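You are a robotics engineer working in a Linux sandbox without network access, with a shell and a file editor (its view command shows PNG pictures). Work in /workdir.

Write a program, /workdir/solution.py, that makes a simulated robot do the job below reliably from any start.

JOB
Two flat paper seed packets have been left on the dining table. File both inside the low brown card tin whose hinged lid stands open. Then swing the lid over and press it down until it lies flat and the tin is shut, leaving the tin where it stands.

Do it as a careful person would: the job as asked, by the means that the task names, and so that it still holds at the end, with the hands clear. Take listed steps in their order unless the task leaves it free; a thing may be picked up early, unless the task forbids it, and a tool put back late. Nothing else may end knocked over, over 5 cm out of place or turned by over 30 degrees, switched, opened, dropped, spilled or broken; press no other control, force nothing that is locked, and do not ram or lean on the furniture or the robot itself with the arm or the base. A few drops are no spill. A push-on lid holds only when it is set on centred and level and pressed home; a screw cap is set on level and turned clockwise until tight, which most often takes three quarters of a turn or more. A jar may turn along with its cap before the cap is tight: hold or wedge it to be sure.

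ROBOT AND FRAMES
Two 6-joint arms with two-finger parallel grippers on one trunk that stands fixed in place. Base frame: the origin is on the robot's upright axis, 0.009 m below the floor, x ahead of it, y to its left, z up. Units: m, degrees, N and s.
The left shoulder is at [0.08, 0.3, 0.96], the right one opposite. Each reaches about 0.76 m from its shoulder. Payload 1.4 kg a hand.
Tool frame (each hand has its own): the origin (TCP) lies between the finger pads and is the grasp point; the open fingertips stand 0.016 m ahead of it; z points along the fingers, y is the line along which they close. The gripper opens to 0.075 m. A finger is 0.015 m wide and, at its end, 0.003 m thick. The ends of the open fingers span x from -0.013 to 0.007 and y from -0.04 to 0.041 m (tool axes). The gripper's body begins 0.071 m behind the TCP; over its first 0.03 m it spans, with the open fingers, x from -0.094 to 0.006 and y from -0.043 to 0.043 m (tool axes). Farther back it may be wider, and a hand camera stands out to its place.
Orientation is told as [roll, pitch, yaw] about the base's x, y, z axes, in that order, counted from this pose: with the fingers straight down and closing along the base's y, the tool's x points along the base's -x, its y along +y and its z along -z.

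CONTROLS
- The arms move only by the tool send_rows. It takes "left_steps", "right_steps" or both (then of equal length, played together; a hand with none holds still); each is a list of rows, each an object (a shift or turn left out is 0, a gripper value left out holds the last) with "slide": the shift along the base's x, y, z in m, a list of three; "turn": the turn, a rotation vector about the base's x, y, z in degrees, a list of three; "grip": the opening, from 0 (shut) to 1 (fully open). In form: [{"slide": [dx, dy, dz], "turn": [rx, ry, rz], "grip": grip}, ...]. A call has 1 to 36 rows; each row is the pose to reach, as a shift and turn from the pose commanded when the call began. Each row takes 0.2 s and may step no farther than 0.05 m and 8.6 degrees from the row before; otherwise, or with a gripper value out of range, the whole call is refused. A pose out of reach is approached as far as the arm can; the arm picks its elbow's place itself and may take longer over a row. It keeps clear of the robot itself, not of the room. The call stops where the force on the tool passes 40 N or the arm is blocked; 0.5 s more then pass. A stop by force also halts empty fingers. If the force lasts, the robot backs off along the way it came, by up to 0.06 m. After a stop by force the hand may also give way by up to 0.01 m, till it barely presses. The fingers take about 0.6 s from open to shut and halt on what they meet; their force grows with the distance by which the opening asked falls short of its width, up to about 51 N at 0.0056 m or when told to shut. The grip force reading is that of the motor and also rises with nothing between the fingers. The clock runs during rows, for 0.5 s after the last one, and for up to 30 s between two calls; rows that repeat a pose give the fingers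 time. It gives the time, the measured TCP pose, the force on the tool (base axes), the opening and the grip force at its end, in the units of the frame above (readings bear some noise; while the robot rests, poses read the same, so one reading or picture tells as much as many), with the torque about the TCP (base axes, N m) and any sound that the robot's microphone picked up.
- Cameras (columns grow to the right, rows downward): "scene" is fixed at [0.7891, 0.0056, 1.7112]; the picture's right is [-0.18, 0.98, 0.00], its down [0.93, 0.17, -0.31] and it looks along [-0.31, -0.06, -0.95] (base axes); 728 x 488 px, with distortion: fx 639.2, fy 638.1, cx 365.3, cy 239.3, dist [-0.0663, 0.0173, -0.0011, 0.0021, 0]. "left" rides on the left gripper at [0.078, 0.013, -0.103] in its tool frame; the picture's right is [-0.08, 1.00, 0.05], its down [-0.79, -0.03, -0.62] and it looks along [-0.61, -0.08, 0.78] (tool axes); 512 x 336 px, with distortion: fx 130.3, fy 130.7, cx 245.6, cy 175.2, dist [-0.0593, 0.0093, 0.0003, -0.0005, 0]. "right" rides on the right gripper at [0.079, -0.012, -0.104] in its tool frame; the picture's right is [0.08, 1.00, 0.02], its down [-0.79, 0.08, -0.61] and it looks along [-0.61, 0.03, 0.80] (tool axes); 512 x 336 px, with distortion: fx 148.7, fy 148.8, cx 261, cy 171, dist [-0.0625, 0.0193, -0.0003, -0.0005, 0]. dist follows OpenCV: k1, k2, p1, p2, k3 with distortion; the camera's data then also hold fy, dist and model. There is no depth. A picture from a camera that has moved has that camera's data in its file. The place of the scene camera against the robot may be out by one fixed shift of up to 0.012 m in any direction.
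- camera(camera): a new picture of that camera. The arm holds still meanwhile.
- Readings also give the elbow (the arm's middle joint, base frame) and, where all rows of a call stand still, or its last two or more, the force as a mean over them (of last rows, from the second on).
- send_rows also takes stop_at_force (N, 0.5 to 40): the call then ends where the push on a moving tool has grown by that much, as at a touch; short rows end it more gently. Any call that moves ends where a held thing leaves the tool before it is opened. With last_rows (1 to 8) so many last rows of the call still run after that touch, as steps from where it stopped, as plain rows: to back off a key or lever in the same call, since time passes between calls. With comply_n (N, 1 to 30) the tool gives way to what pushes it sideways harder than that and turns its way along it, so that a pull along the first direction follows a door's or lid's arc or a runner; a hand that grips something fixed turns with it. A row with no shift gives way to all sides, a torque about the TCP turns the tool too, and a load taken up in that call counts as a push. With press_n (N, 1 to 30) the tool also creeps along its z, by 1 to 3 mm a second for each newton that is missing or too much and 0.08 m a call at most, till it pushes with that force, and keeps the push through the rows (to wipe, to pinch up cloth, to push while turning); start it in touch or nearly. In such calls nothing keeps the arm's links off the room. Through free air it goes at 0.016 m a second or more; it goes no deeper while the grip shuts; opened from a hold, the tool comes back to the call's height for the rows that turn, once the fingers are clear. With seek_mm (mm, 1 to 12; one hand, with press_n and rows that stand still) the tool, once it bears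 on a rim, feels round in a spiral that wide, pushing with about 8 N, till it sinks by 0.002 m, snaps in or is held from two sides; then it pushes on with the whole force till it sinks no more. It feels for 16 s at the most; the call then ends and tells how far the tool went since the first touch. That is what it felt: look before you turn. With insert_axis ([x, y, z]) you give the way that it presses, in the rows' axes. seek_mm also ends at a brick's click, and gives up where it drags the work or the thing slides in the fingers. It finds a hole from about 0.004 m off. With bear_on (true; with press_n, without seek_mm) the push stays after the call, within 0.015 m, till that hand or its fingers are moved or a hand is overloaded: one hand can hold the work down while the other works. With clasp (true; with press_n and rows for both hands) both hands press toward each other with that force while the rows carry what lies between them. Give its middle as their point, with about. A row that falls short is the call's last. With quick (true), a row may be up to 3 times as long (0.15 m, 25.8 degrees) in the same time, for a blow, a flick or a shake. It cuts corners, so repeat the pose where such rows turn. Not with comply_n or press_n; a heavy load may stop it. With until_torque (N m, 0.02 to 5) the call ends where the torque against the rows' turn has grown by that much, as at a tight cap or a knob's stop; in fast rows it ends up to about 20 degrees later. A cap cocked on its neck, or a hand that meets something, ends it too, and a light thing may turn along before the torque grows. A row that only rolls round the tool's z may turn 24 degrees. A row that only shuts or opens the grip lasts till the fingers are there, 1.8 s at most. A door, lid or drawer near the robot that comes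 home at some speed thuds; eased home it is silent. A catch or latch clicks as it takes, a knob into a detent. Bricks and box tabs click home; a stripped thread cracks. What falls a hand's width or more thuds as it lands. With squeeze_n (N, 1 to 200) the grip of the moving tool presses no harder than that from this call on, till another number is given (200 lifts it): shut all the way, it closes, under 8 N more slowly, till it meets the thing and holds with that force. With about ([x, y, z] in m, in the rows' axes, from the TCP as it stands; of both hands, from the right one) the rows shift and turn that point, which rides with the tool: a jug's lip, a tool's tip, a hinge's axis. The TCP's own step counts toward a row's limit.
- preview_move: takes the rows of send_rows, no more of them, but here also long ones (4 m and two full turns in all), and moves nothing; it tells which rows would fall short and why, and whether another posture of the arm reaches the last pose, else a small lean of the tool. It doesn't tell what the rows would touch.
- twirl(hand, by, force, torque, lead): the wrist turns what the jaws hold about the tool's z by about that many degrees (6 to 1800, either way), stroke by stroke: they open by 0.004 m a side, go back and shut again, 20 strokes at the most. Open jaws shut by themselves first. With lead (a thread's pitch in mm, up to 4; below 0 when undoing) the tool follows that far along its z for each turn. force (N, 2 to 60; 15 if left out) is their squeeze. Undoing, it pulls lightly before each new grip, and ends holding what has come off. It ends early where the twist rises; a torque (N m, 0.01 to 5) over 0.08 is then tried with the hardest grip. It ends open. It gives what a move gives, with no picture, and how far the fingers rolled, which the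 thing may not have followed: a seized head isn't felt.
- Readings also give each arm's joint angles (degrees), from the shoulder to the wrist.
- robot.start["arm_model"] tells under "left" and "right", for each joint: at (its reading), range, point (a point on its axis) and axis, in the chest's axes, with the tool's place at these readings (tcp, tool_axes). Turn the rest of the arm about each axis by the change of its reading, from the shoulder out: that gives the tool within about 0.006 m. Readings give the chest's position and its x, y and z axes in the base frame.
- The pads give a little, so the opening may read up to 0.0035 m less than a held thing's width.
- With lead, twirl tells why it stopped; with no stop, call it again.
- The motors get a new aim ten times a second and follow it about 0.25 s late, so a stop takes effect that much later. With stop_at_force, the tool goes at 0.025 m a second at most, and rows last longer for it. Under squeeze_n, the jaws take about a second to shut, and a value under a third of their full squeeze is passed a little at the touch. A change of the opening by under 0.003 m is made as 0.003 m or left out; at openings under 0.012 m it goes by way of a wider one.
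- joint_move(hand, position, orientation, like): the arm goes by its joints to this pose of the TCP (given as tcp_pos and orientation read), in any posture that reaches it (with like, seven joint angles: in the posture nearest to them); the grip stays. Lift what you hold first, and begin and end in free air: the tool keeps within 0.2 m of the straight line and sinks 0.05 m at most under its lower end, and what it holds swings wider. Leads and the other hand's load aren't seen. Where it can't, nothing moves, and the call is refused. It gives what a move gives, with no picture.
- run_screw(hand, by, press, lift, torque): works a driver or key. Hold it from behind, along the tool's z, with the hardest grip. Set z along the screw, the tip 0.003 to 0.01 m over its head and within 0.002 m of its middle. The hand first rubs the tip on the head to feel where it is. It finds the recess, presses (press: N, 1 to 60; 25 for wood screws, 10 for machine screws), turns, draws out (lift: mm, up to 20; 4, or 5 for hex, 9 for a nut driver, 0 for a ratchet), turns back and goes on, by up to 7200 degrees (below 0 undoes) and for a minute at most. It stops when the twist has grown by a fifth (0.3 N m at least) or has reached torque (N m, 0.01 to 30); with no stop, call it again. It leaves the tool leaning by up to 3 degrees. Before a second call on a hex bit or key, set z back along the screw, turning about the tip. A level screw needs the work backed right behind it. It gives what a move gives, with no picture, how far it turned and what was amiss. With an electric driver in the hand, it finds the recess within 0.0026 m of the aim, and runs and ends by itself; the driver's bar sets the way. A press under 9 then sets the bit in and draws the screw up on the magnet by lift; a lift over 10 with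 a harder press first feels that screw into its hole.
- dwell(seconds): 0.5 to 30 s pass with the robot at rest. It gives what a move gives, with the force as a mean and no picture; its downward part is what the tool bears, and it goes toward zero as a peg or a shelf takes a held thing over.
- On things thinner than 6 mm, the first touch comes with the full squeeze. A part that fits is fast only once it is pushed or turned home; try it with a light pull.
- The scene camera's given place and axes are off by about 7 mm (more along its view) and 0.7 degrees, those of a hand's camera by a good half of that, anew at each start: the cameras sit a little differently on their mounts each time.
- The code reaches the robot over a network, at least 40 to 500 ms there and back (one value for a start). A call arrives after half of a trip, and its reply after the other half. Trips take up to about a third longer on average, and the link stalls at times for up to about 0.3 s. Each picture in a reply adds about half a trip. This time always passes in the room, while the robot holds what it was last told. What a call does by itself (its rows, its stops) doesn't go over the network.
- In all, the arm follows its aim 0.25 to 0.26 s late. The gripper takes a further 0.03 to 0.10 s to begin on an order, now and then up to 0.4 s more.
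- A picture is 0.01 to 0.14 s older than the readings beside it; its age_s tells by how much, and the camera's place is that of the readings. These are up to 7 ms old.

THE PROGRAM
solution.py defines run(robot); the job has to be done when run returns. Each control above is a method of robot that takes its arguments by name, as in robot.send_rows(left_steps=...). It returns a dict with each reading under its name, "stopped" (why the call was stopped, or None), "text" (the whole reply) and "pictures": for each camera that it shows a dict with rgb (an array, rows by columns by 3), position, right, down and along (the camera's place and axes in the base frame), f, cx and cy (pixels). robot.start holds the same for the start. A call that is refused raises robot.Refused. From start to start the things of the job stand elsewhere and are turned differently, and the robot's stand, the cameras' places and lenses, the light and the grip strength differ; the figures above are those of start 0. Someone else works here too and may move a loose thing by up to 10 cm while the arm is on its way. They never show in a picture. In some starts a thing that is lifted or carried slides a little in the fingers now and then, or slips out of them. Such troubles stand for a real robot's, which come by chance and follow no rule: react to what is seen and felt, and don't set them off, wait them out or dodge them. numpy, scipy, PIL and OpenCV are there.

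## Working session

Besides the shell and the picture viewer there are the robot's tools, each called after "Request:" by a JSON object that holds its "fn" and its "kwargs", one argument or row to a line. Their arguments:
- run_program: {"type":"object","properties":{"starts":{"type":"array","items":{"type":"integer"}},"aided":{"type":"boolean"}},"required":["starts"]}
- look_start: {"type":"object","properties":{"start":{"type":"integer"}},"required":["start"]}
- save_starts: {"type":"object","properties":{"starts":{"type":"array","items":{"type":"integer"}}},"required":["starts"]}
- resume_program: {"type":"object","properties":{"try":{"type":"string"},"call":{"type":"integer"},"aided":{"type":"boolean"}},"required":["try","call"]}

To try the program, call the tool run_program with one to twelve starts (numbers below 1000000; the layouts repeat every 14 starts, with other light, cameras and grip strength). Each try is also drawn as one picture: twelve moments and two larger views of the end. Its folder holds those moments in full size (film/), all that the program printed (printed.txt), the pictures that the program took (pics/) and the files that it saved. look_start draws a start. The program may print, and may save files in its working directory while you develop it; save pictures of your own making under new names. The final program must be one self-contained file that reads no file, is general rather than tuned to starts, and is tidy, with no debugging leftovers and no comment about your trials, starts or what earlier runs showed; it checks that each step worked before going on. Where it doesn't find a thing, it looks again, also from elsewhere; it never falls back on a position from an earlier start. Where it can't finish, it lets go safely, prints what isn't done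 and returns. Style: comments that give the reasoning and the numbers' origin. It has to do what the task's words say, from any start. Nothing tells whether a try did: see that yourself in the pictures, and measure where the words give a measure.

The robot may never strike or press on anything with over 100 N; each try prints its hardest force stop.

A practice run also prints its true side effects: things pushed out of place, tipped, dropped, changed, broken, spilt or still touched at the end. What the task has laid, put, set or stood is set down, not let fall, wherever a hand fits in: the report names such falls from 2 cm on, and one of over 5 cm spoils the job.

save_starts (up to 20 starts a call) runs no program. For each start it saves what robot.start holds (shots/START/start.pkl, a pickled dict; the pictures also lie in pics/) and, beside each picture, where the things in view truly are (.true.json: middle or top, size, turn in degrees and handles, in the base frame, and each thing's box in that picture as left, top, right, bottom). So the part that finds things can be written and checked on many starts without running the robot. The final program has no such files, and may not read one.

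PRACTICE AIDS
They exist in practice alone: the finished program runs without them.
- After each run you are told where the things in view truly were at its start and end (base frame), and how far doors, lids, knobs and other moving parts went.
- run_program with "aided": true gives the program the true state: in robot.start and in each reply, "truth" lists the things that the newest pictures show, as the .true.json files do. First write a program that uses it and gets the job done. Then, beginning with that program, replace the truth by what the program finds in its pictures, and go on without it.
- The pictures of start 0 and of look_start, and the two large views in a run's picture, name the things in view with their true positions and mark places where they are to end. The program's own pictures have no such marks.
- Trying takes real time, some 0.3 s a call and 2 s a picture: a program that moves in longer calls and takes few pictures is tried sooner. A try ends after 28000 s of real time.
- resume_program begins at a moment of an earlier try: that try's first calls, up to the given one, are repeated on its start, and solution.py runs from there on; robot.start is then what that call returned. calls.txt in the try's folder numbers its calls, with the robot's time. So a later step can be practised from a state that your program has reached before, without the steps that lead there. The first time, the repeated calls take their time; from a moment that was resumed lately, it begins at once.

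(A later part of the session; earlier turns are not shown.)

```bash
cd /workdir && cat parts/p1_geo.py parts/p2_map.py parts/p3_packet.py
```

```text
"""File two seed packets in the card tin and shut its lid.

A packet is too thin to be pinched off the table, and squeezing it edge to edge would buckle
it. So one hand slides it until an end juts over the table's edge, and a hand takes that end
by its faces and lays the packet on the tin's floor. Shut fingers then swing the lid over and
press it until its catch clicks.

The arms' readings are off by up to some centimetres at the fingertips. Everything is therefore
worked out in the scene camera's map of the table, and each hand finds itself in that map by
the wood grain that its own camera sees. After every step, and after every setback, the arms
draw back and the next step is chosen from a new picture.

Units: m, degrees and N.
"""

import copy
from contextlib import suppress
from dataclasses import astuple, dataclass, replace
from functools import partial

import cv2
import numpy as np
from numpy.linalg import norm
from scipy.interpolate import interp1d
from scipy.spatial.distance import cdist
from scipy.spatial.transform import Rotation, Slerp

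UP = np.array([0.0, 0.0, 1.0])
FINGERS_DOWN = np.diag([-1.0, 1.0, -1.0])  # the tool's axes at roll, pitch and yaw 0
RANDOM = np.random.default_rng(0)

# The map's plane, at a dining table's usual height. The true height drops out, because the
# hands measure their own height over that plane with their cameras.
TABLE_Z = 0.75
PACKET_LENGTH, PACKET_WIDTH, PACKET_THICK = 0.078, 0.052, 0.005  # true to some percent
WORKPLACE, WORK_REACH = np.array([0.5, 0.0, TABLE_Z + PACKET_THICK]), 0.45  # where the arms get
FULL_OPENING = 0.075
TIP = np.array([0.0055, 0.0, 0.016])     # midway between the fingers' very ends, tool frame
CAMERA = np.array([0.083, 0.0, -0.107])  # about where a hand's camera sits, tool frame


class Setback(Exception):
    """A step did not work; the job takes stock and tries again."""


class DeadEnd(Exception):
    """Trying again will not help."""


# ---------------------------------------------------------------- geometry

def turn(vector):
    """The rotation matrix of a rotation vector."""
    return Rotation.from_rotvec(np.asarray(vector, float), degrees=True).as_matrix()


def turn_vector(matrix):
    return Rotation.from_matrix(matrix).as_rotvec(degrees=True)


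def nearest_rotation(matrix):
    """Readings are rounded, so their axes are made orthonormal again."""
    u, _, vt = np.linalg.svd(np.array(matrix, float))
    return u @ vt


def tool_axes(yaw, pitch, spin):
    """Fingers along a heading and pitched down (90: straight down). At a spin of 0 or 180
    their tips are level with each other, at 90 or -90 one lies over the other."""
    angles = np.stack(np.broadcast_arrays(yaw, pitch - 90, -spin), axis=-1)
    tools = Rotation.from_euler("ZYZ", angles.reshape(-1, 3), degrees=True).as_matrix()
    return tools.reshape(angles.shape + (3,)) @ FINGERS_DOWN


def heading(yaw):
    return np.stack([np.cos(np.radians(yaw)), np.sin(np.radians(yaw)), 0.0 * yaw], axis=-1)


def bearing(vector):
    return np.degrees(np.arctan2(vector[1], vector[0]))


def wrap(angle, period=360.0):
    return (angle + period / 2) % period - period / 2


def apply(matrices, vectors):
    return (matrices @ vectors[..., None])[..., 0]


def corners(xs, ys, zs):
    return np.array([[x, y, z] for x in xs for y in ys for z in zs])


def box_gap(points, low, high):
    """Distance from a box, negative inside it."""
    out = np.moveaxis(np.maximum(low - points, points - high), -1, 0).copy()
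    return norm(np.maximum(out, 0), axis=0) + np.minimum(out.max(axis=0), 0)


def angle_about(axis, start, end):
    """The turn about a unit axis that takes one vector round to the other's side."""
    return np.degrees(np.arctan2(np.cross(start, end) @ axis,
                                 (start * end).sum(axis=-1) - (start @ axis) * (end @ axis)))


def eased(steps):
    """Shares of a way, up to 1, that start and end gently and never advance by over 1/steps."""
    share = np.linspace(0, 1, int(1.5 * steps) + 3)[1:]
    return share * share * (3 - 2 * share)


def robust_fit(residuals, x, spread, rounds=5):
    """Gauss-Newton with Cauchy weights; gives the unknowns and their covariance. Residuals are
    in units of their noise, and `spread` is how far each unknown is expected to lie from zero."""
    prior = 1 / np.asarray(spread) ** 2
    for _ in range(rounds):
        r = residuals(x)
        steps = np.diag(np.asarray(spread) * 1e-3)
        jac = np.stack([(residuals(x + s) - r) / s.sum() for s in steps], axis=1)
        weight = 1 / (1 + r * r)
        covariance = np.linalg.inv(jac.T @ (weight[:, None] * jac) + np.diag(prior))
        x = x - covariance @ (jac.T @ (weight * r) + prior * x)
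    return x, covariance


# ---------------------------------------------------------------- pictures

def blur(image, sigma):
    return cv2.GaussianBlur(image.astype(np.float32), (0, 0), sigma)


def sample(image, uv):
    """Bilinear lookup at an array of pixel places of any shape."""
    flat = uv.reshape(uv.shape[0], -1, 2).astype(np.float32)
    out = cv2.remap(image, flat, None, cv2.INTER_LINEAR, borderMode=cv2.BORDER_REPLICATE)
    return out.reshape(uv.shape[:-1] + image.shape[2:])


def without_specks(mask, size):
    """The parts of a mask that are at least this many cells wide."""
    return cv2.morphologyEx(np.uint8(mask), cv2.MORPH_OPEN, np.ones((size, size)))


def level_grid(centre, half, pitch, yaw=0.0):
    """A level square of points; its rows advance along `yaw`, its columns to the left."""
    steps = np.arange(-round(half / pitch), round(half / pitch) + 1) * pitch
    return (np.asarray(centre) + steps[:, None, None] * heading(yaw)
            + steps[None, :, None] * heading(yaw + 90))


class View:
    """A picture with its camera. Colours are kept as logarithms, so that exposure
    and colour cast drop out of all differences."""

    def __init__(self, picture):
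        self.log = np.log(np.asarray(picture["rgb"], np.float32) + 8)  # 8 tames the noise in black
        self.position = np.array(picture["position"], float)
        self.axes = nearest_rotation([picture[k] for k in ("right", "down", "along")]).T
        self.focal = np.array([picture["f"], picture.get("fy", picture["f"])])
        self.middle = np.array([picture["cx"], picture["cy"]])
        self.distortion = np.array(picture.get("dist", np.zeros(5)), float)
        self.clear = np.zeros(self.log.shape[:2], np.uint8)
        self.clear[2:-2, 2:-2] = 1

    def moved(self, position, rotation):
        other = copy.copy(self)
        other.position, other.axes = position, rotation @ self.axes
        return other

    def project(self, points):
        local = (points - self.position) @ self.axes
        depth = np.maximum(local[..., 2], 1e-3)
        x, y = local[..., 0] / depth, local[..., 1] / depth
        k1, k2, p1, p2, k3 = self.distortion
        # The bounds keep points from far outside the picture from folding back into it.
        r2 = np.minimum(x * x + y * y, 8.0)
        gain = np.maximum(1 + r2 * (k1 + r2 * (k2 + r2 * k3)), 0.5)
        gain += 2 * np.clip(p1 * y + p2 * x, -0.02, 0.02)
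        return np.stack([x * gain + p2 * r2, y * gain + p1 * r2], -1) * self.focal + self.middle

    def hide(self, points):
        """Ignore the part of the picture that the hull of these points covers."""
        cv2.fillConvexPoly(self.clear, cv2.convexHull(np.int32(self.project(points).round())), 0)

    def without(self, balls):
        """This view from above, blind to what lies within 0.015 m of these (centre, radius)."""
        other = copy.copy(self)
        other.clear = self.clear.copy()
        for centre, radius in balls:
            other.hide(centre + (radius + 0.015) * heading(np.arange(0, 360, 30)))
        return other

    def colours(self, points):
        """The log colours at these points, and whether each is in the picture."""
        uv = self.project(points)
        return sample(self.log, uv), sample(self.clear, uv) > 0


# ---------------------------------------------------------------- the table as a map

GRAIN_PITCH = 0.00125  # a little finer than a pixel of the scene camera
SIDE_LENGTH = 0.3      # an arm gets about this far round a corner of the table


def wood_colour(view):
    """Most of the table in front of the robot is bare."""
    return np.median(view.colours(level_grid([0.55, 0, TABLE_Z], 0.2, 0.005))[0], axis=(0, 1))


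def coolness(tone):
    """Blue over red. Wood and tin are both warmer in colour than paper or green ink."""
    return tone[..., 2] - tone[..., 0]


def redness(tone):
    """Of a colour less the wood's: 0.4 to 1 for the tin's walls, under 0.15 for the table."""
    return np.clip(tone @ [1.0, -0.5, -0.5], 0.12, 0.7)


def wood_grain(colours, shown, mostly_wood):
    """The fine pattern of the bare table top in a rectified picture, and where that is."""
    red, green, blue = np.moveaxis(blur(colours, 1), -1, 0)
    grey = colours.mean(axis=2)
    tone = np.dstack([red - blue, red - green, (red + green + blue) / 3])
    sure = shown & mostly_wood & (grey > np.log(70))  # brighter than the black fingers
    if not sure.any():
        return np.zeros_like(grey), np.zeros_like(grey)
    # The bounds take in the wood's own shades, and the arms' shadows on it.
    wood = shown & np.all(np.abs(tone - np.median(tone[sure], axis=0)) < [0.22, 0.11, 0.45], -1)
    wood &= np.abs(blur(grey, 1) - blur(grey, 3)) < 0.09  # outlines are bolder than grain
    wood = cv2.erode(wood.astype(np.float32), np.ones((7, 7)))

    def local_mean(image, sigma):
        return blur(image * wood, sigma) / (blur(wood, sigma) + 1e-6)

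    grain = (local_mean(grey, 1) - local_mean(grey, 4)) * wood
    grain /= np.sqrt(local_mean(grain ** 2, 10) + 0.004 ** 2)
    return np.clip(grain, -2.5, 2.5).astype(np.float32), wood


class TableMap:
    """The wood grain as the scene camera sees it. Matching a hand camera's picture to it
    tells where that camera truly is among the things that the scene camera found."""

    def __init__(self, scene):
        self.grid = level_grid([0.55, 0, TABLE_Z], 0.8, GRAIN_PITCH)
        self.grain = np.zeros(self.grid.shape[:2], np.float32)
        self.wood = np.zeros_like(self.grain)
        self.add(scene)

    def add(self, scene):
        """Fill in what earlier pictures did not show."""
        ahead = (np.abs(self.grid[..., 0] - 0.58) < 0.12) & (np.abs(self.grid[..., 1]) < 0.25)
        grain, wood = wood_grain(*scene.colours(self.grid), ahead)
        self.grain = np.where(self.wood > 0, self.grain, grain)
        self.wood = np.maximum(self.wood, wood)

    def matches(self, view, centre, search):
        """Patches of grain within 0.2 m of a place: where the view puts them, where the map has
        them, and a weight matrix, as a patch is pinned better across the grain than along it."""
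        half, k = 160, 20 if search > 10 else 14  # a wide search needs larger patches
        corner = np.round((centre - self.grid[0, 0])[:2] / GRAIN_PITCH).astype(int) - half
        i0, j0 = np.clip(corner, search, len(self.grid) - 2 * half - search - 1)
        area = np.s_[i0:i0 + 2 * half, j0:j0 + 2 * half]
        grid = self.grid[area]
        colours, shown = view.colours(grid)
        # Grain seen at less than 27 degrees over the table is smeared.
        shown &= norm(grid - view.position, axis=2) < 2.2 * (view.position[2] - TABLE_Z)
        grain, wood = wood_grain(colours, shown, self.wood[area] > 0)

        def around(i, j, n):
            return np.s_[i - n:i + n + 1, j - n:j + n + 1]

        found = []
        for i in range(k, 2 * half - k, 12):
            for j in range(k, 2 * half - k, 12):
                if (wood[around(i, j, k)].mean() < 0.5
                        or self.wood[around(i + i0, j + j0, k)].mean() < 0.3):
                    continue
                fit = cv2.matchTemplate(self.grain[around(i + i0, j + j0, k + search)],
                                        grain[around(i, j, k)], cv2.TM_CCORR_NORMED)
                _, top, _, (b, a) = cv2.minMaxLoc(fit)
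                if top < 0.35 or min(a, b) < 1 or max(a, b) >= 2 * search:
                    continue
                e = fit[around(a, b, 1)].astype(float)
                mixed = (e[0, 2] + e[2, 0] - e[2, 2] - e[0, 0]) / 4
                sharpness = np.array([[2 * top - e[2, 1] - e[0, 1], mixed],
                                      [mixed, 2 * top - e[1, 2] - e[1, 0]]])
                if np.linalg.det(sharpness) < 1e-9:
                    continue
                rest = np.linalg.solve(2 * sharpness, [e[2, 1] - e[0, 1], e[1, 2] - e[1, 0]])
                shift = (np.array([a, b]) - search + rest) * GRAIN_PITCH
                weight = top * np.linalg.cholesky(sharpness / np.trace(sharpness)).T
                found.append((grid[i, j], grid[i, j, :2] + shift, weight))
        return found

    def register(self, placed, x, centre, least):
        """Fit a picture to the grain round a place. `placed` turns the unknowns x, each in units
        of its doubt, into a view. Gives them with their covariance if `least` patches agree."""
        def misses(x):
            view = placed(x)
            ways = rays @ view.axes.T
            hits = view.position + ways * (TABLE_Z - view.position[2]) / ways[:, 2:]
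            return apply(weights, hits[:, :2] - mapped).ravel() / 0.0004  # a third of a cell

        for search in (36, 6, 3):  # cells: from 45 mm down
            view = placed(x)
            found = self.matches(view, centre, search)
            if len(found) < 10:
                return None
            seen, mapped, weights = map(np.array, zip(*found))
            if search > 10:  # a wide search also finds chance likenesses
                _, agree = cv2.estimateAffine2D(seen[:, :2] * 1000, mapped * 1000,
                                                ransacReprojThreshold=4.0)
                if agree.sum() < 6:
                    return None
                seen, mapped, weights = (a[agree.ravel() > 0] for a in (seen, mapped, weights))
            rays = (seen - view.position) @ view.axes
            x, covariance = robust_fit(misses, x, np.ones(len(x)), rounds=8)
        good = norm(misses(x).reshape(-1, 2), axis=1) < 1.5
        self.dbg = (int(good.sum()), len(good), round(norm(x), 1))  #D
        return (x, covariance) if good.sum() >= least and good.mean() >= 0.7 else None


@dataclass
class Edge:
    """An edge of the table's top."""
    yaw: float       # of the direction that leads from it onto the table
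    distance: float  # from the robot's axis
    ends: tuple      # how far it runs to the right (negative) and to the left

    def point(self, along, inward=0.0):
        return (np.multiply.outer(self.distance + inward, heading(self.yaw))
                + np.multiply.outer(along, heading(self.yaw + 90)) + TABLE_Z * UP)

    def inward(self, points):
        return points @ heading(self.yaw) - self.distance

    def along(self, points):
        return points @ heading(self.yaw + 90)


def find_edge(view, table):
    """The edge that faces the robot, or None: the longest step from dark floor up to wood."""
    def steps(yaw, distances, places, gap):
        points = (distances[:, None, None] * heading(yaw) + TABLE_Z * UP
                  + places[None, :, None] * heading(yaw + 90))
        near, far = (view.colours(points + s * heading(yaw))[0].mean(axis=2) for s in (-gap, gap))
        cells = (points + 0.016 * heading(yaw) - table.grid[0, 0])[..., 1::-1] / GRAIN_PITCH
        return np.exp(far) - np.exp(near), far - near, sample(table.wood, cells)

    distances, places = np.arange(0.15, 0.55, 0.003), np.arange(-0.8, 0.8, 0.008)
    lines = []
    for yaw in range(-60, 61):
        _, ratio, wood = steps(yaw, distances, places, 0.006)
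        length = (np.clip(ratio, -0.3, 0.3) * wood).sum(axis=1)
        lines.append((length.max(), yaw, distances[length.argmax()]))
    _, yaw, distance = max(lines)

    offsets = np.arange(-0.012, 0.0121, 0.0005)
    rise, ratio, wood = steps(yaw, distance + offsets, places, 0.0015)
    seen = (ratio.max(axis=0) > 0.12) & (wood[len(offsets) // 2] > 0.5)
    places, offsets = places[seen], offsets[rise.argmax(axis=0)][seen]
    line = np.zeros(2)
    for noise in (0.003, 0.001):
        line, _ = robust_fit(lambda x: (x[0] + x[1] * places - offsets) / noise, line, [0.01, 0.05])
    places = places[np.abs(line[0] + line[1] * places - offsets) < 0.002]
    # Lone hits are chairs and floorboards that happen to cross the line.
    places = places[(np.abs(places - places[:, None]) < 0.05).sum(axis=1) >= 6]
    if len(places) < 25:  # less than 0.2 m of edge
        return None
    return Edge(yaw - np.degrees(line[1]), distance + line[0], (places.min(), places.max()))


def find_side(views, front, sign):
    """The edge round the front one's right (1) or left (-1) corner, or None. Chair seats look
    like the table, but only a step in its own plane is at the same place in most views."""
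    places = front.ends[sign < 0] - sign * np.arange(-0.02, 0.22, 0.001)
    grid = front.point(places[:, None], np.arange(0, SIDE_LENGTH, 0.002)[None])
    steps = []
    for view in views:
        colours, shown = view.colours(grid)
        grey = blur(colours.mean(axis=2), 1)
        # A step is sharp, unlike a shadow, and lasts, unlike a streak of the grain.
        steps.append(np.minimum(1.5 * (grey[8:-12] - grey[12:-8]), grey[:-20] - grey[20:])
                     * shown[:-20] * shown[20:])
    shares, places = np.clip(np.median(steps, axis=0) / 0.1 - 1, 0, 1).mean(axis=1), places[10:-10]
    peak = np.abs(places - places[shares.argmax()]) < 0.008
    say("  side", shares.max(), shares[~peak].max())  #D
    if shares.max() < max(0.4, 2 * shares[~peak].max()):
        return None
    ends = sorted(-sign * (front.distance + np.array([0, SIDE_LENGTH])))
    return Edge(front.yaw + 90 * sign, sign * np.average(places, weights=peak * shares ** 4), ends)


def on_table(edges, points):
    """How far points lie inside the nearest of these edges."""
    return np.min([edge.inward(points) for edge in edges], axis=0)


# ---------------------------------------------------------------- finding the packets

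@dataclass
class Packet:
    centre: np.ndarray  # of its upper face
    yaw: float          # of its length, from the title band to the plain end
    score: float = 0.0
    tracker: "Tracker" = None


def packet_outline(centre, yaw):
    """The corners of a packet and the middles of its sides."""
    local = np.delete(corners((-0.5, 0, 0.5), (-0.5, 0, 0.5), (1,)), 4, axis=0)
    return local @ np.stack(np.broadcast_arrays(
        PACKET_LENGTH * heading(yaw), PACKET_WIDTH * heading(yaw + 90), centre), axis=-2)


def packet_patterns(pitch):
    """Patterns for a packet whose rows run from its title band to its plain end: the
    brightness of its print, paper against the ground round it, and its four sides."""
    fine = 4
    rows, cols = (2 * round((side / 2 + 0.005) / pitch) + 1
                  for side in (PACKET_LENGTH, PACKET_WIDTH))
    a, b = np.meshgrid(*[((np.arange(n * fine) + 0.5) / fine - n / 2) * pitch * 1000
                         for n in (rows, cols)], indexing="ij")
    left, b = b > 0, np.abs(b)
    end, side = np.abs(a) - PACKET_LENGTH * 500, b - PACKET_WIDTH * 500
    # In mm from the middle: a 17 mm dark band with a light title, a picture, a line of text.
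    ink = np.ones_like(a)
    ink[a < -22] = 0.0
    ink[(np.abs(a + 30.5) < 3.5) & (b < 22)] = 0.45
    ink[np.hypot((a - 3) / 15, b / 20) < 1] = 0.6
    ink[(np.abs(a - 32) < 2) & (b < 20)] = 0.75
    paper = (end < 0) & (side < 0)
    ends = (np.abs(end) < 1.5) & (side < -2)
    sides = (np.abs(side) < 1.5) & (end < -2)
    edges = [ends & (a < 0), ends & (a > 0), sides & left, sides & ~left]
    return [cv2.resize(p.astype(np.float32), (cols, rows), interpolation=cv2.INTER_AREA)
            for p in (ink, paper, *edges)]


def packet_scores(colours, patterns, pitch):
    """How well a packet's print, outline and paleness fit at each place of a rectified picture."""
    ink, paper, *edges = patterns
    rim, band = round(0.0065 / pitch), round(0.025 / pitch)
    brightness, ink = (blur(p, 0.0015 / pitch) for p in (np.exp(colours.mean(axis=2)), ink))
    # Any dark border resembles the band, so the part below the band is also judged alone.
    printed = sum(cv2.matchTemplate(brightness[part], ink[part], cv2.TM_CCOEFF_NORMED)
                  for part in (np.s_[rim:-rim, rim:-rim], np.s_[band:-rim, rim:-rim])) / 2
    along, across = ((g * g).sum(axis=2) for g in np.gradient(blur(colours, 0.7), axis=(0, 1)))
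    direction = (along - across) / (along + across + (20 * pitch) ** 2)
    outlined = [cv2.matchTemplate(direction, sign * edge / edge.sum(), cv2.TM_CCORR)
                for sign, edge in zip((1, 1, -1, -1), edges)]
    outlined = np.sort(outlined, axis=0)[:3].mean(axis=0)  # one straight edge proves nothing
    paler = cv2.matchTemplate(coolness(colours), paper, cv2.TM_CCOEFF_NORMED)
    return np.dstack([printed, outlined, paler])


def packet_grid(centre, yaw, margin, pitch):
    """Level points over a packet and a margin round it."""
    trim = round((PACKET_LENGTH - PACKET_WIDTH) / 2 / pitch)
    return level_grid(centre, PACKET_LENGTH / 2 + margin, pitch, yaw)[:, trim:-trim]


def packet_candidates(view, centre, reach, yaws, pitch, weights=(0.5, 0.3, 0.2)):
    """The peaks of the weighted score within reach of a place, best first."""
    patterns = packet_patterns(pitch)
    di, dj = (n // 2 for n in patterns[0].shape)
    found = []
    for yaw in yaws:
        grid = packet_grid(centre, yaw, reach + 0.008, pitch)
        colours, shown = view.colours(grid)
        scores = packet_scores(colours, patterns, pitch) @ weights * shown[di:-di, dj:-dj]
        peaks = (scores == cv2.dilate(scores, np.ones((9, 9)))) & (scores > 0.3)
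        found += [Packet(grid[i + di, j + dj], yaw, float(scores[i, j]))
                  for i, j in np.argwhere(peaks)]
    return sorted(found, key=lambda p: -p.score)


def find_packets(view, centre, reach):
    """The packets that lie face up within reach of a place: a coarse search, then a fine one."""
    rough = []
    for p in packet_candidates(view, centre, reach, range(0, 360, 8), 0.0025):
        if len(rough) < 6 and all(norm(p.centre - q.centre) > 0.03 for q in rough):
            rough.append(p)
    fine = []
    for p in rough:
        fine += packet_candidates(view, p.centre, 0.005, p.yaw + np.arange(-6, 7), 0.00075)[:1]
    return [p for p in fine if p.score > 0.58]  # a packet scores about 0.75, other things to 0.5


def find_strays(scenes, tin):
    """Packets whose print does not give them away, as they lie face down or bent after a slip:
    paper outside the tin in the last picture, where an earlier one showed bare wood."""
    scene, grid = scenes[-1], level_grid(WORKPLACE, WORK_REACH, 0.002)
    tones = [blur(view.colours(grid)[0] - wood_colour(view), 1.5) for view in scenes]
    bare = np.min([np.where(cv2.dilate(redness(t), np.ones((9, 9))) < 0.2, coolness(t), np.inf)
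                   for t in tones], axis=0)
    # Paper is 0.13 to 0.4 cooler than the wood under it.
    new = np.uint8(coolness(tones[-1]) > np.maximum(bare + 0.08, 0))
    new = cv2.morphologyEx(new, cv2.MORPH_CLOSE, np.ones((5, 5))) & scene.colours(grid)[1]
    rays = scene.position - grid
    new &= tin.outside(grid + rays * (tin.height - PACKET_THICK) / rays[..., 2:]) > 0
    strays = []
    for rim in cv2.findContours(without_specks(new, 6), cv2.RETR_EXTERNAL, cv2.CHAIN_APPROX_NONE)[0]:
        (x, y), (a, b), _ = cv2.minAreaRect(np.float32(grid[rim[..., 1], rim[..., 0], :2]))
        if 0.2 < a * b / (PACKET_LENGTH * PACKET_WIDTH) < 1.6:
            strays += packet_candidates(scene, [x, y, WORKPLACE[2]], 0.02, range(0, 180, 3), 0.001,
                                        weights=(0, 0.4, 0.6))[:1]
    return strays


class Tracker:
    """Finds one packet again by its own looks, also where the fingers hide half of it."""

    def __init__(self, view, packet):
        _, self.detail, self.known = self.rectify(view, packet.centre, packet.yaw, 0)

    @staticmethod
    def rectify(view, centre, yaw, reach):
        """A grid of 1 mm, the detail on it without glare and shadows, and where that is shown."""
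        grid = packet_grid(centre, yaw, reach + 0.005, 0.001)
        colours, shown = view.colours(grid)
        shown = cv2.erode(np.float32(shown), np.ones((3, 3)))
        light = np.exp(np.minimum(colours - np.percentile(colours, 60, axis=(0, 1)), 0.6))
        # Brightness shows the print; the lack of red, much fainter, tells paper from wood.
        tones = blur(light, 1.2) @ np.float32([[1, 1, 1], [-6, 3, 3]]).T
        ground = blur(tones * shown[..., None], 8) / (blur(shown, 8)[..., None] + 1e-6)
        return grid, (tones - ground) * shown[..., None], shown

    def match(self, view, centre, yaw, reach):
        """The best normalised correlation at one yaw, over the cells that both pictures show."""
        grid, detail, shown = self.rectify(view, centre, yaw, reach)
        both, now, before, count = (cv2.matchTemplate(*pair, cv2.TM_CCORR) for pair in (
            (detail, self.detail), ((detail ** 2).sum(axis=2), self.known),
            (shown, (self.detail ** 2).sum(axis=2)), (shown, self.known)))
        scores = both / np.sqrt(np.maximum(now * before, 1)) * (count > 0.35 * self.known.sum())
        i, j = np.unravel_index(scores.argmax(), scores.shape) + np.array(self.known.shape) // 2
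        return Packet(grid[i, j], yaw, float(scores.max()), self)

    def find(self, view, guess, reach):
        best = guess
        for step, count in ((4, 8), (1, 3)):
            best = max((self.match(view, guess.centre, best.yaw + k * step, reach)
                        for k in range(-count, count + 1)), key=lambda p: p.score)
        say("  track", best, _J.edge.inward(best.centre))  #D
        if best.score < 0.45:  # wood grain and other chance likenesses reach about 0.37
            raise Setback("the packet is no longer where it was")
        return best
```

```bash
cd /workdir && cat parts/p4_tin.py parts/p5_arm.py
```

```text
# ---------------------------------------------------------------- finding the tin

@dataclass
class Tin:
    """Its own axes: x from the front to the hinge, y along the hinge, z up from the table.
    Its size varies, its proportions (1 : 0.687 : 0.311) do not."""
    x: float
    y: float
    yaw: float
    length: float
    lid: float  # degrees open

    @property
    def width(self):
        return 0.687 * self.length

    @property
    def height(self):
        return 0.311 * self.length

    def point(self, local):
        return np.asarray(local) @ turn([0, 0, self.yaw]).T + [self.x, self.y, TABLE_Z]

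    @property
    def lid_axes(self):
        """The tin's axes, turned with the lid: its free edge is at -x, its outer face at +z."""
        return turn([0, 0, self.yaw]) @ turn(np.multiply.outer(self.lid, [0, 1, 0]))

    @property
    def hinge(self):
        return self.point([self.width / 2 + 0.002, 0, self.height + 0.002])

    def lid_point(self, local):
        return apply(self.lid_axes, np.asarray(local)) + self.hinge

    def outside(self, points):
        """How far points lie outside the walls, seen from above; negative inside them."""
        local = (points - self.point([0, 0, 0])) @ turn([0, 0, self.yaw])[:, :2]
        half = np.array([self.width, self.length]) / 2
        return box_gap(local, -half, half)


# The least and the most redness of tab, lid, floor, inner walls, outer walls, room and table.
FACE_REDNESS = np.float32([[0.12, 0.3, 0.12, 0.55, 0.45, 0.12, 0.12],
                           [0.7, 0.7, 0.55, 0.7, 0.7, 0.35, 0.15]])


class TinPicture:
    """The redness round a place, on a grid that faces the camera, to fit a tin to."""

    def __init__(self, view, edge, middle, half, pitch):
        self.eye, self.pitch = view.position, pitch
        sight = middle - self.eye
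        across = np.cross(sight, view.axes[:, 1])
        self.axes = nearest_rotation([across, np.cross(sight, across), sight])
        self.distance = norm(sight)
        grid = level_grid([0, 0, self.distance], half, pitch)
        self.places = np.float32(grid.reshape(-1, 3) / [1, 1, self.distance]).T
        rays = grid @ self.axes
        colours, shown = view.colours(self.eye + rays)
        tone = colours - wood_colour(view)
        self.red = np.float32(redness(tone))
        robot = (tone[..., 0] < -0.5) & (tone[..., 0] < tone[..., 1] - 0.02)  # dark and grey
        self.shown = np.float32(shown & ~robot).ravel()
        self.slopes = rays / np.minimum(rays[..., 2:], -1e-3)
        self.off_table = edge.inward(self.level(TABLE_Z)).ravel() < 0

    def level(self, z):
        """Where each cell's ray meets this height."""
        return self.eye + self.slopes * (z - self.eye[2])

    def cover(self, points):
        """The share of each cell that the hull of these points hides."""
        local = (points - self.eye) @ self.axes.T
        hull = cv2.convexHull(np.float32(local[:, :2] / local[:, 2:] * self.distance))[:, 0]
        hull = np.column_stack([hull, np.ones(len(hull))])
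        sides = np.cross(hull, np.roll(hull, -1, axis=0))
        sides /= norm(sides[:, :2], axis=1, keepdims=True) * 2.5 * self.pitch
        return np.clip(0.5 + (np.float32(sides) @ self.places).min(axis=0), 0, 1)

    def faces(self, tin):
        """Each cell's share of tab, lid, floor, inner walls, outer walls, room and table."""
        def outline(inset, *z):
            x, y = (np.array([-1, 1]) * (side / 2 - inset) for side in (tin.width, tin.length))
            cut = np.array([-0.005, 0.005])  # the corners are rounded
            return tin.point(np.vstack([corners(x - cut, y, z), corners(x, y - cut, z)]))

        ends, front = (-tin.length / 2, tin.length / 2), -tin.width - 0.002
        tab = corners((front - 0.011, front), (-0.014, 0.014), (-0.002, 0.01))
        plate = corners((front, -0.002), ends, (-0.002, 0.002))
        mouth = self.cover(outline(0.003, tin.height))  # walls and floor are 3 mm thick
        faces, free = [], self.shown
        for face in (self.cover(tin.lid_point(tab)), self.cover(tin.lid_point(plate)),
                     mouth * self.cover(outline(0.003, 0.003)), mouth,
                     self.cover(outline(0, 0, tin.height)), self.off_table, 1.0):
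            faces.append(free * face)
            free = free - faces[-1]
        return np.array(faces)

    def misfit(self, tin):
        """What is left when each face is painted in its mean redness."""
        faces, red = self.faces(tin), self.red.ravel()
        paint = faces ** 2 @ red / ((faces ** 2).sum(axis=1) + 1e-6)
        return red * self.shown - np.clip(paint, *FACE_REDNESS) @ faces

    def slide(self, tin, reach):
        """This tin, shifted to where it best matches in its usual colours."""
        n = round(reach / self.pitch)
        look = (FACE_REDNESS.mean(axis=0) @ self.faces(tin)).reshape(self.red.shape)
        fits = cv2.matchTemplate(self.red, look[n:-n, n:-n], cv2.TM_CCOEFF_NORMED)
        j, i = cv2.minMaxLoc(fits)[3]
        rim, mid = self.level(TABLE_Z + tin.height), len(look) // 2
        dx, dy, _ = rim[mid + i - n, mid + j - n] - rim[mid, mid]
        return replace(tin, x=tin.x + dx, y=tin.y + dy)

    def fit(self, tin, rounds):
        """The share of the picture's variance that the best tin near this one explains, and it."""
        first = np.array(astuple(tin))
        change, _ = robust_fit(lambda x: self.misfit(Tin(*first + x)) / 0.4, np.zeros(5),
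                            [0.02, 0.02, 20.0, 0.003, 10.0], rounds)
        tin = Tin(*first + change)
        bare = self.misfit(replace(tin, x=tin.x + 0.5))
        return 1 - np.sum(self.misfit(tin) ** 2) / (np.sum(bare ** 2) + 1.0), tin


def find_tin(view, edge, known=None):
    """The tin, or None. One seen before is first sought in its place, with the lid at any angle."""
    def close_up(tin):
        return TinPicture(view, edge, tin.point([0.02, 0, 0.07]), 0.15, 0.0015)

    def best_of(tins):
        fits = [close_up(tin).fit(tin, 8) for tin in tins]
        score, tin = max(fits, key=lambda fit: fit[0], default=(0, None))
        say("  tin %.2f" % score, tin)  #D
        return tin if score > 0.55 else None  # the tin scores about 0.9, other things 0.1

    def guesses():
        """At each of the three reddest places, the two best ways round for a tin of mean size."""
        grid = level_grid([0.45, 0, TABLE_Z + 0.06], 0.4, 0.005)
        colours, shown = view.colours(grid)
        shown &= edge.inward(grid) > 0.02
        mass = blur((redness(colours - wood_colour(view)) - 0.12) * shown, 8)
        peaks = np.argwhere((mass == cv2.dilate(mass, np.ones((21, 21)))) & (mass > 0.03))
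        for i, j in sorted(peaks, key=lambda p: -mass[tuple(p)])[:3]:
            coarse = TinPicture(view, edge, grid[i, j], 0.22, 0.005)
            fits = [coarse.fit(coarse.slide(Tin(*grid[i, j, :2], yaw, 0.163, 97.0), 0.08), 4)
                    for yaw in range(-180, 180, 20)]
            tins = [tin for _, tin in sorted(fits, key=lambda fit: -fit[0])]
            yield from tins[:1] + [t for t in tins if abs(wrap(t.yaw - tins[0].yaw)) > 20][:1]

    if not known:
        return best_of(guesses())
    picture = close_up(known)
    in_place = min((replace(known, lid=lid) for lid in np.arange(0.0, 121, 3)),
                   key=lambda t: norm(picture.misfit(t)))
    tin = best_of([in_place])
    if tin and norm(tin.hinge - known.hinge) < 0.006:
        return tin
    return best_of([in_place, picture.slide(in_place, 0.05), *guesses()])


def tin_has_moved(scene, earlier, tin):
    """An arm in the picture can only hide red; red that is new means that the tin has moved."""
    grid, wood = level_grid(tin.hinge, 0.25, 0.004), wood_colour(earlier)
    now, before = (redness(view.colours(grid)[0] - wood) for view in (scene, earlier))
    new = without_specks((now > 0.45) & (before < 0.2), 3)
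    say("  new red", new.sum()) if new.any() else 0  #D
    return new.sum() > 60  # a strip of 1 cm along its short side


def contents_changed(scene, earlier, tin):
    """Whether something new shows through the tin's mouth."""
    grid = level_grid(tin.point([0, 0, tin.height]), 0.1, 0.002)
    now, before = (blur(view.colours(grid)[0] - wood_colour(view), 1) for view in (scene, earlier))
    changed = (np.abs(now - before).max(axis=2) > 0.2) & (tin.outside(grid) < -0.006)
    say("  changed", without_specks(changed, 4).sum())  #D
    return without_specks(changed, 4).sum() > 100  # a tenth of a packet


# ---------------------------------------------------------------- an arm

JOINTS = [0, 1, 3, 4, 5, 6]  # the third of the seven readings is fixed at zero
# Each motor acts as a spring (N m a radian) between its aim and its reading, and friction
# stops it short of its aim by about these angles. The angles are refined as the arm moves.
JOINT_STIFFNESS = np.array([80, 80, 80, 10, 10, 10])
FRICTION_LAG = np.array([0.2, 0.8, 0.5, 0.45, 0.3, 0.25])
# An arm's error is a shift against the map and an offset in each joint. The stated errors of
# the scene camera and of the readings set the first doubt; the stated 2 to 6 degrees lie mostly
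# in the wrist. What changes with posture and load is allowed for anew at each picture.
FIRST_DOUBT = np.repeat([0.012, 0.7, 2.5], 3)
FRESH_DOUBT = np.repeat([0.0025, 0.02, 0.6], 3)


class Chain:
    """The kinematics of one arm, for many poses at once. Joint angles are as the motors read."""

    def __init__(self, start, side):
        model, chest = start["arm_model"][side], np.array(start["chest position"])
        self.rest = np.array(model["at"])[JOINTS]
        self.low, self.high = np.array(model["range"], float)[JOINTS].T
        self.points = np.array(model["point"])[JOINTS] + chest
        self.axes = np.array(model["axis"])[JOINTS]
        self.axes /= norm(self.axes, axis=1, keepdims=True)
        # The fifth joint's point goes out along its axis, to the middle of its jutting motor.
        outward = np.sign(self.axes[4] @ (self.points[4] - self.points[5]))
        self.points[4] += 0.018 * outward * self.axes[4]
        self.tcp = np.array(model["tcp"]) + chest
        self.tool = nearest_rotation(model["tool_axes"]).T
        upper, fore = np.diff(self.points[1:4], axis=0)
        straight = self.rest[2] - angle_about(self.axes[2], upper, fore)
        self.low[2] = max(self.low[2], straight + 12)  # a stretched elbow has no hold on the reach
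        self.low[1] = max(self.low[1], -25)  # leant farther back, the arm could fold onto itself

    def corrected(self, error):
        other = copy.copy(self)
        other.points, other.tcp = self.points + error[:3], self.tcp + error[:3]
        other.rest = self.rest - error[3:]
        return other

    def forward(self, joints):
        """TCP, tool axes, and each joint's point and axis, for rows of joint angles."""
        rot, shift = np.tile(np.eye(3), (len(joints), 1, 1)), np.zeros((len(joints), 3))
        points, axes = [], []
        for angle, axis, point in zip((joints - self.rest).T, self.axes, self.points):
            points.append(rot @ point + shift)
            axes.append(rot @ axis)
            rot = rot @ turn(angle[:, None] * axis)
            shift = points[-1] - rot @ point
        return rot @ self.tcp + shift, rot @ self.tool, np.stack(points, 1), np.stack(axes, 1)

    def levers(self, joints):
        """The fingertips' place, and how far a radian of each joint moves them."""
        tcps, tools, points, axes = self.forward(joints)
        tips = tcps + tools @ TIP
        return tips, np.cross(axes, tips[:, None] - points)

    def inverse(self, tcps, tools):
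        """Joint angles for rows of poses. Joints 2 to 4 are parallel and the axes of 5 and 6
        meet in the arm's plane, so within the joints' ranges there is a single solution."""
        base, shoulder, elbow, fourth, fifth, sixth = self.points
        a1, a2, _, _, a5, a6 = self.axes
        wrist = sixth + a6 * (a6 @ (fifth - sixth))
        hand = tools @ self.tool.T
        aim = tcps + hand @ (wrist - self.tcp) - base
        q1 = angle_about(a1, wrist - base, aim)
        unturn = turn(-q1[:, None] * a1)
        aim, hand = base + apply(unturn, aim), unturn @ hand
        pitch = angle_about(a2, a6, hand @ a6)
        link = turn(pitch[:, None] * a2)
        hand = link.swapaxes(1, 2) @ hand
        aim += link @ (fourth - wrist) - shoulder
        upper, fore = elbow - shoulder, fourth - elbow
        cosine = ((aim * aim).sum(axis=1) - upper @ upper - fore @ fore) / 2
        cosine = np.clip(cosine / norm(upper) / norm(fore), -1, 1)
        q3 = np.degrees(np.arccos(cosine)) - angle_about(a2, upper, fore)
        q2 = angle_about(a2, upper + turn(q3[:, None] * a2) @ fore, aim)
        q5, q6 = angle_about(a5, a6, hand @ a6), angle_about(a6, a5 @ hand, a5)
        joints = self.rest + np.stack([q1, q2, q3, pitch - q2 - q3, q5, q6], axis=1)
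        middle = (self.low + self.high) / 2
        return middle + wrap(joints - middle)

    def solve(self, tips, tools):
        return self.inverse(tips - tools @ TIP, tools)

    def slack(self, joints):
        """Degrees left to the nearest end of a joint; negative where a pose is out of reach.
        Those of a nearly stretched elbow add little reach, so they count half."""
        return np.minimum((joints - self.low) * [1, 1, 0.5, 1, 1, 1], self.high - joints).min(-1)

    def balls(self, joints, hand):
        """The centres and radii of balls that enclose the arm; `hand` has those that ride with
        the tool. The links and wrist motors, strung between the joints, are about 0.09 m thick."""
        tcp, tool, points, _ = self.forward(joints)
        links = interp1d(range(6), points, axis=1)([1.5, 2, 2.25, 2.5, 2.75, 3, 4])
        centres = np.hstack([links, tcp[:, None] + hand[:, :3] @ tool.swapaxes(1, 2)])
        return centres, np.r_[np.full(links.shape[1], 0.046), hand[:, 3]]


def finger_balls(opening, side):
    """A finger as balls in the tool frame, rows of x, y, z, radius. It is a triangle that
    thickens outward from its flat pad; its -x edge slants out to the gripper's full width."""
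    return np.array([[x, side * (opening / 2 + 0.001 + 0.008 * t), 0.013 - 0.07 * t,
                      0.003 + 0.014 * t]
                     for t in (0, 0.15, 0.35, 0.65, 1)
                     for x in (0.003 - 0.027 * t, -0.004 - 0.062 * t)])


def hand_balls(opening):
    """The whole gripper as balls in its tool frame, after its stated extent."""
    balls = [[-0.0445, 0, z, 0.035] for z in (-0.115, -0.15)]  # motor
    balls += [[x, y, -0.085, 0.014] for x in (-0.082, -0.044, -0.006) for y in (-0.03, 0, 0.03)]
    balls += [[*CAMERA, 0.028], [0.04, 0, -0.11, 0.02]]  # camera and its stalk
    for side in (-1, 1):  # the fingers with their carriages
        balls += [[x, side * (opening / 2 + 0.019), -0.077, 0.014] for x in (-0.08, -0.044, -0.01)]
        balls += list(finger_balls(opening, side))
    return np.array(balls)


def rows_needed(places, tools, step):
    """The running count of rows along a way, at `step` and 7 degrees a row."""
    turns = norm(turn_vector(tools[1:] @ tools[:-1].swapaxes(1, 2)), axis=1)
    shifts = norm(np.diff(places, axis=0), axis=1)
    return np.cumsum([0, *np.maximum(shifts / step, turns / 7) + 1e-6])


class Link:
    """The calls to the robot, with an ear for the click of the lid's catch."""

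    def __init__(self, robot):
        self.robot, self.clicked = robot, False

    def call(self, name, **arguments):
        try:
            reply = getattr(self.robot, name)(**arguments)
        except self.robot.Refused as refusal:
            raise Setback(f"a call was refused: {refusal}") from refusal
        self.clicked |= "click" in str(reply.get("heard"))
        return reply

    def view(self, camera):
        return View(self.call("camera", camera=camera)["pictures"][camera])


class Arm:
    """One arm. `motors` is its chain as the readings have it, `chain` as it is in the map."""

    def __init__(self, link, start, side, table):
        self.link, self.side, self.table = link, side, table
        self.motors = self.chain = Chain(start, side)
        self.error, self.doubt, self.located = np.zeros(9), np.diag(FIRST_DOUBT ** 2), False
        self.lags = np.array([-FRICTION_LAG, FRICTION_LAG])
        self.fingertip_rays, self.mount_error = ([], []), np.zeros(3)
        self.note(start)
        self.command = self.read_tcp, self.read_tool
        self.locate(View(start["pictures"][side]))

    def note(self, reply):
        self.reply = reply  #D
        angles = reply[self.side + "_orientation"]
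        self.read_tool = Rotation.from_euler("xyz", angles, degrees=True).as_matrix() @ FINGERS_DOWN
        self.read_tcp = np.array(reply[self.side + "_tcp_pos"])
        self.joints = self.joints_for(self.read_tcp, self.read_tool)
        self.opening = reply[self.side + "_gripper_width"]
        self.squeeze = reply[self.side + "_gripper_force"]

    def joints_for(self, tcp, tool):
        return self.motors.inverse(tcp[None], tool[None])[0]

    @property
    def tool(self):
        return self.chain.forward(self.joints[None])[1][0]

    @property
    def tip(self):
        return self.chain.levers(self.joints[None])[0][0]

    @property
    def holds_packet(self):
        """The pads give by some 3 mm, so a packet reads about 2 mm. Empty jaws either
        meet, or halt just short of it without any force."""
        return 0.0005 < self.opening < PACKET_THICK + 0.002 and self.squeeze > 2

    def bulk(self, hand):
        """The balls round the arm as it stands, each as centre and radius."""
        centres, radii = self.chain.balls(self.joints[None], hand)
        return list(zip(centres[0], radii))

    # ------------------------------------------------------------ moving

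    def send(self, tcps, tools, opening=None, **options):
        """Command these poses, in rows and calls no longer than the robot takes."""
        poses = [self.command]
        for tcp, tool in zip(tcps, tools):
            way, rotation = poses[-1][0] - tcp, turn_vector(poses[-1][1] @ tool.T)
            count = int(max(norm(way) / 0.045, norm(rotation) / 8)) + 1
            poses += [(tcp + k * way, turn(k * rotation) @ tool)
                      for k in np.arange(count)[::-1] / count]
        for first in range(1, len(poses), 36):
            part = poses[first:first + 36]
            rows = [{"slide": (tcp - self.command[0]).tolist(),
                     "turn": turn_vector(tool @ self.command[1].T).tolist()} for tcp, tool in part]
            if opening is not None:
                rows[0]["grip"] = opening / FULL_OPENING
            reply = self.link.call("send_rows", **{self.side + "_steps": rows}, **options)
            self.note(reply)
            if reply["stopped"] or "out of reach" in reply["text"]:
                self.command = self.read_tcp, self.read_tool  # the next rows count from here
                raise Setback(reply["stopped"] or "the arm fell short of a pose")
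            self.command = part[-1]

    def grip(self, opening, force=200):
        """Move the jaws alone; a force of 200 leaves them their full strength and speed."""
        self.send([self.command[0]], [self.command[1]], opening, squeeze_n=force)

    def postures(self, tips, tools):
        """Joint angles for poses in the map. At a joint's end the tool's angle yields, not its
        place: damped Newton steps with the other joints bring the fingertips back."""
        low, high = self.chain.low + 1.5, self.chain.high - 1.5
        joints = np.clip(self.chain.solve(tips, tools), low, high)
        for _ in range(8):
            reached, levers = self.chain.levers(joints)
            levers *= ((joints > low) & (joints < high))[..., None]
            steps = levers @ np.linalg.inv(levers.swapaxes(1, 2) @ levers + 0.03 ** 2 * np.eye(3))
            joints = np.clip(joints + np.degrees(apply(steps, tips - reached)), low, high)
        yielded = turn_vector(self.chain.forward(joints)[1] @ tools.swapaxes(1, 2))
        if np.abs(tips - reached).max() > 0.01 or np.abs(yielded).max() > 15:
            raise Setback("a pose is out of reach")
        return joints

    def drive(self, joints, push=None, **options):
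        """Go through these postures. Each joint is aimed past its place by its friction lag,
        and by the wind-up with which the fingertips then exert the force `push`."""
        lag = np.clip(self.joints_for(*self.command) - self.joints, *self.lags)
        aims = []
        for step, joint in zip(np.diff(joints, axis=0, prepend=self.joints[None]), joints):
            lag = np.clip(lag + 8 * step, *self.lags)  # it changes sides soon after a reversal
            aims.append(joint + lag)
        if push is not None:
            aims = aims + np.degrees(self.chain.levers(joints)[1] @ push / JOINT_STIFFNESS)
        aims = np.clip(aims, self.chain.low, self.chain.high)
        self.send(*self.motors.forward(aims)[:2], **options)
        if push is None:  # in free air, what is still missing is lag that was misjudged
            surprise = np.clip(joints[-1] - self.joints, -0.6, 0.6)
            driven = lag == self.lags
            self.lags += surprise * (0.8 * driven + 0.5 * driven[::-1])
            self.lags[1] = np.maximum(self.lags[1], self.lags[0] + 0.1)

    def move(self, tips, tools=None, step=0.02, **options):
        """The fingertips go straight to a pose, or through several, by at most `step` a row."""
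        tips = np.vstack([self.tip, tips])
        tools = np.broadcast_to(self.tool if tools is None else tools, (len(tips) - 1, 3, 3))
        tools = np.vstack([self.tool[None], tools])
        rows = rows_needed(tips, tools, step)
        at = eased(rows[-1]) * rows[-1]
        tools = Slerp(rows, Rotation.from_matrix(tools))(at).as_matrix()
        self.drive(self.postures(interp1d(rows, tips, axis=0)(at), tools), **options)

    def swing(self, stations):
        """The joints go straight through these postures."""
        legs = zip([self.joints, *stations], stations)
        fine = np.vstack([np.linspace(start, end, 30) for start, end in legs])
        rows = rows_needed(*self.chain.forward(fine)[:2], 0.035)
        self.drive(interp1d(rows, fine, axis=0)(eased(rows[-1]) * rows[-1]))

    # ------------------------------------------------------------ looking

    def see_fingertips(self, view):
        """Find how the camera truly sits on the hand, from where it shows the open fingertips."""
        if self.opening < FULL_OPENING - 0.001:
            return
        camera = self.read_tool.T @ (view.position - self.read_tcp)
        tips = TIP + corners([0], (-1, 1), [0]) * (FULL_OPENING + 0.003) / 2 - camera
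        for tip, rays in zip(tips, self.fingertip_rays):
            across = np.cross(tip, [0.25, 0, 1])
            along = np.cross(across, tip)
            steps = np.linspace(-0.016, 0.016, 129)  # four cells to the millimetre
            grid = (tip + steps[:, None, None] * along / norm(along)
                    + steps[None, :, None] * across / norm(across))
            light = np.exp(view.colours(view.position + grid @ self.read_tool.T)[0]).max(axis=2)
            finger, ground = np.percentile(light[:30], 3), np.median(light)
            labels = cv2.connectedComponents(np.uint8(light < (finger + ground) / 2))[1]
            roots = set(labels[0]) - {0}
            if len(roots) != 1 or ground < 2 * finger:
                continue
            wedge = labels == roots.pop()
            widths = wedge.sum(axis=1)
            end = np.count_nonzero(widths) - 1
            # A fingertip is a wedge; anything dark that touches it spoils that shape.
            taper = np.linspace(8, 30, 24)
            if 24 < end < 110 and np.abs(widths[end:end - 24:-1] - taper).max() < 11:
                rays.append(grid[end, round(np.nonzero(wedge[end - 4:end + 1])[1].mean())])
        if all(self.fingertip_rays):  # the shift of the camera that puts each tip on its ray
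            rays = [np.median(r, axis=0) for r in self.fingertip_rays]
            squash = np.array([np.eye(3) - np.outer(ray, ray) / (ray @ ray) for ray in rays])
            self.mount_error = np.linalg.solve(squash.sum(axis=0) + 0.01 * np.eye(3),
                                               apply(squash, tips).sum(axis=0))

    def locate(self, view):
        """Refine the arm's error by a picture from its hand, as a Kalman filter does, and give
        that picture at its place in the map. With too little wood in it, the error is kept."""
        self.see_fingertips(view)
        view.position += self.read_tool @ self.mount_error
        for side in (-1, 1):
            balls = finger_balls(self.opening, side)[:, None]
            cube = corners((-1, 1), (-0.8 * side, 1.1 * side), (-1, 1))
            hull = (balls[..., :3] + balls[..., 3:] * cube).reshape(-1, 3)
            view.hide(self.read_tcp + hull @ self.read_tool.T)
        root = np.linalg.cholesky(self.doubt + np.diag(FRESH_DOUBT ** 2))

        def placed(x):
            chain = self.motors.corrected(self.error + root @ x)
            (tcp,), (tool,) = chain.forward(self.joints[None])[:2]
            twist = tool @ self.read_tool.T
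            return view.moved(tcp + twist @ (view.position - self.read_tcp), twist)

        # The first error may be too large for one search, so that also starts from random
        # guesses; it then takes more patches to rule out chance.
        guesses, least = (0, 12) if self.located else (10, 40)
        for guess in (np.zeros(9), *RANDOM.normal(size=(guesses, 9))):
            self.table.dbg = None  #D
            if fit := self.table.register(placed, guess, (view.position + self.tip) / 2, least):
                _tip = self.tip  #D
                self.error, self.doubt = self.error + root @ fit[0], root @ fit[1] @ root.T
                self.chain, self.located = self.motors.corrected(self.error), True
                if norm(self.tip - _tip) > 0.005 or self.table.dbg[0] < 30: say('  look', self.side, self.table.dbg, all(self.fingertip_rays), (self.tip - _tip) * 1000, self.error[:3] * 1000, self.error[3:])  #D
                break
        else: say('  look', self.side, 'FAILED', self.table.dbg)  #D
        return placed(np.zeros(9))

    def look(self):
        return self.locate(self.link.view(self.side))
```

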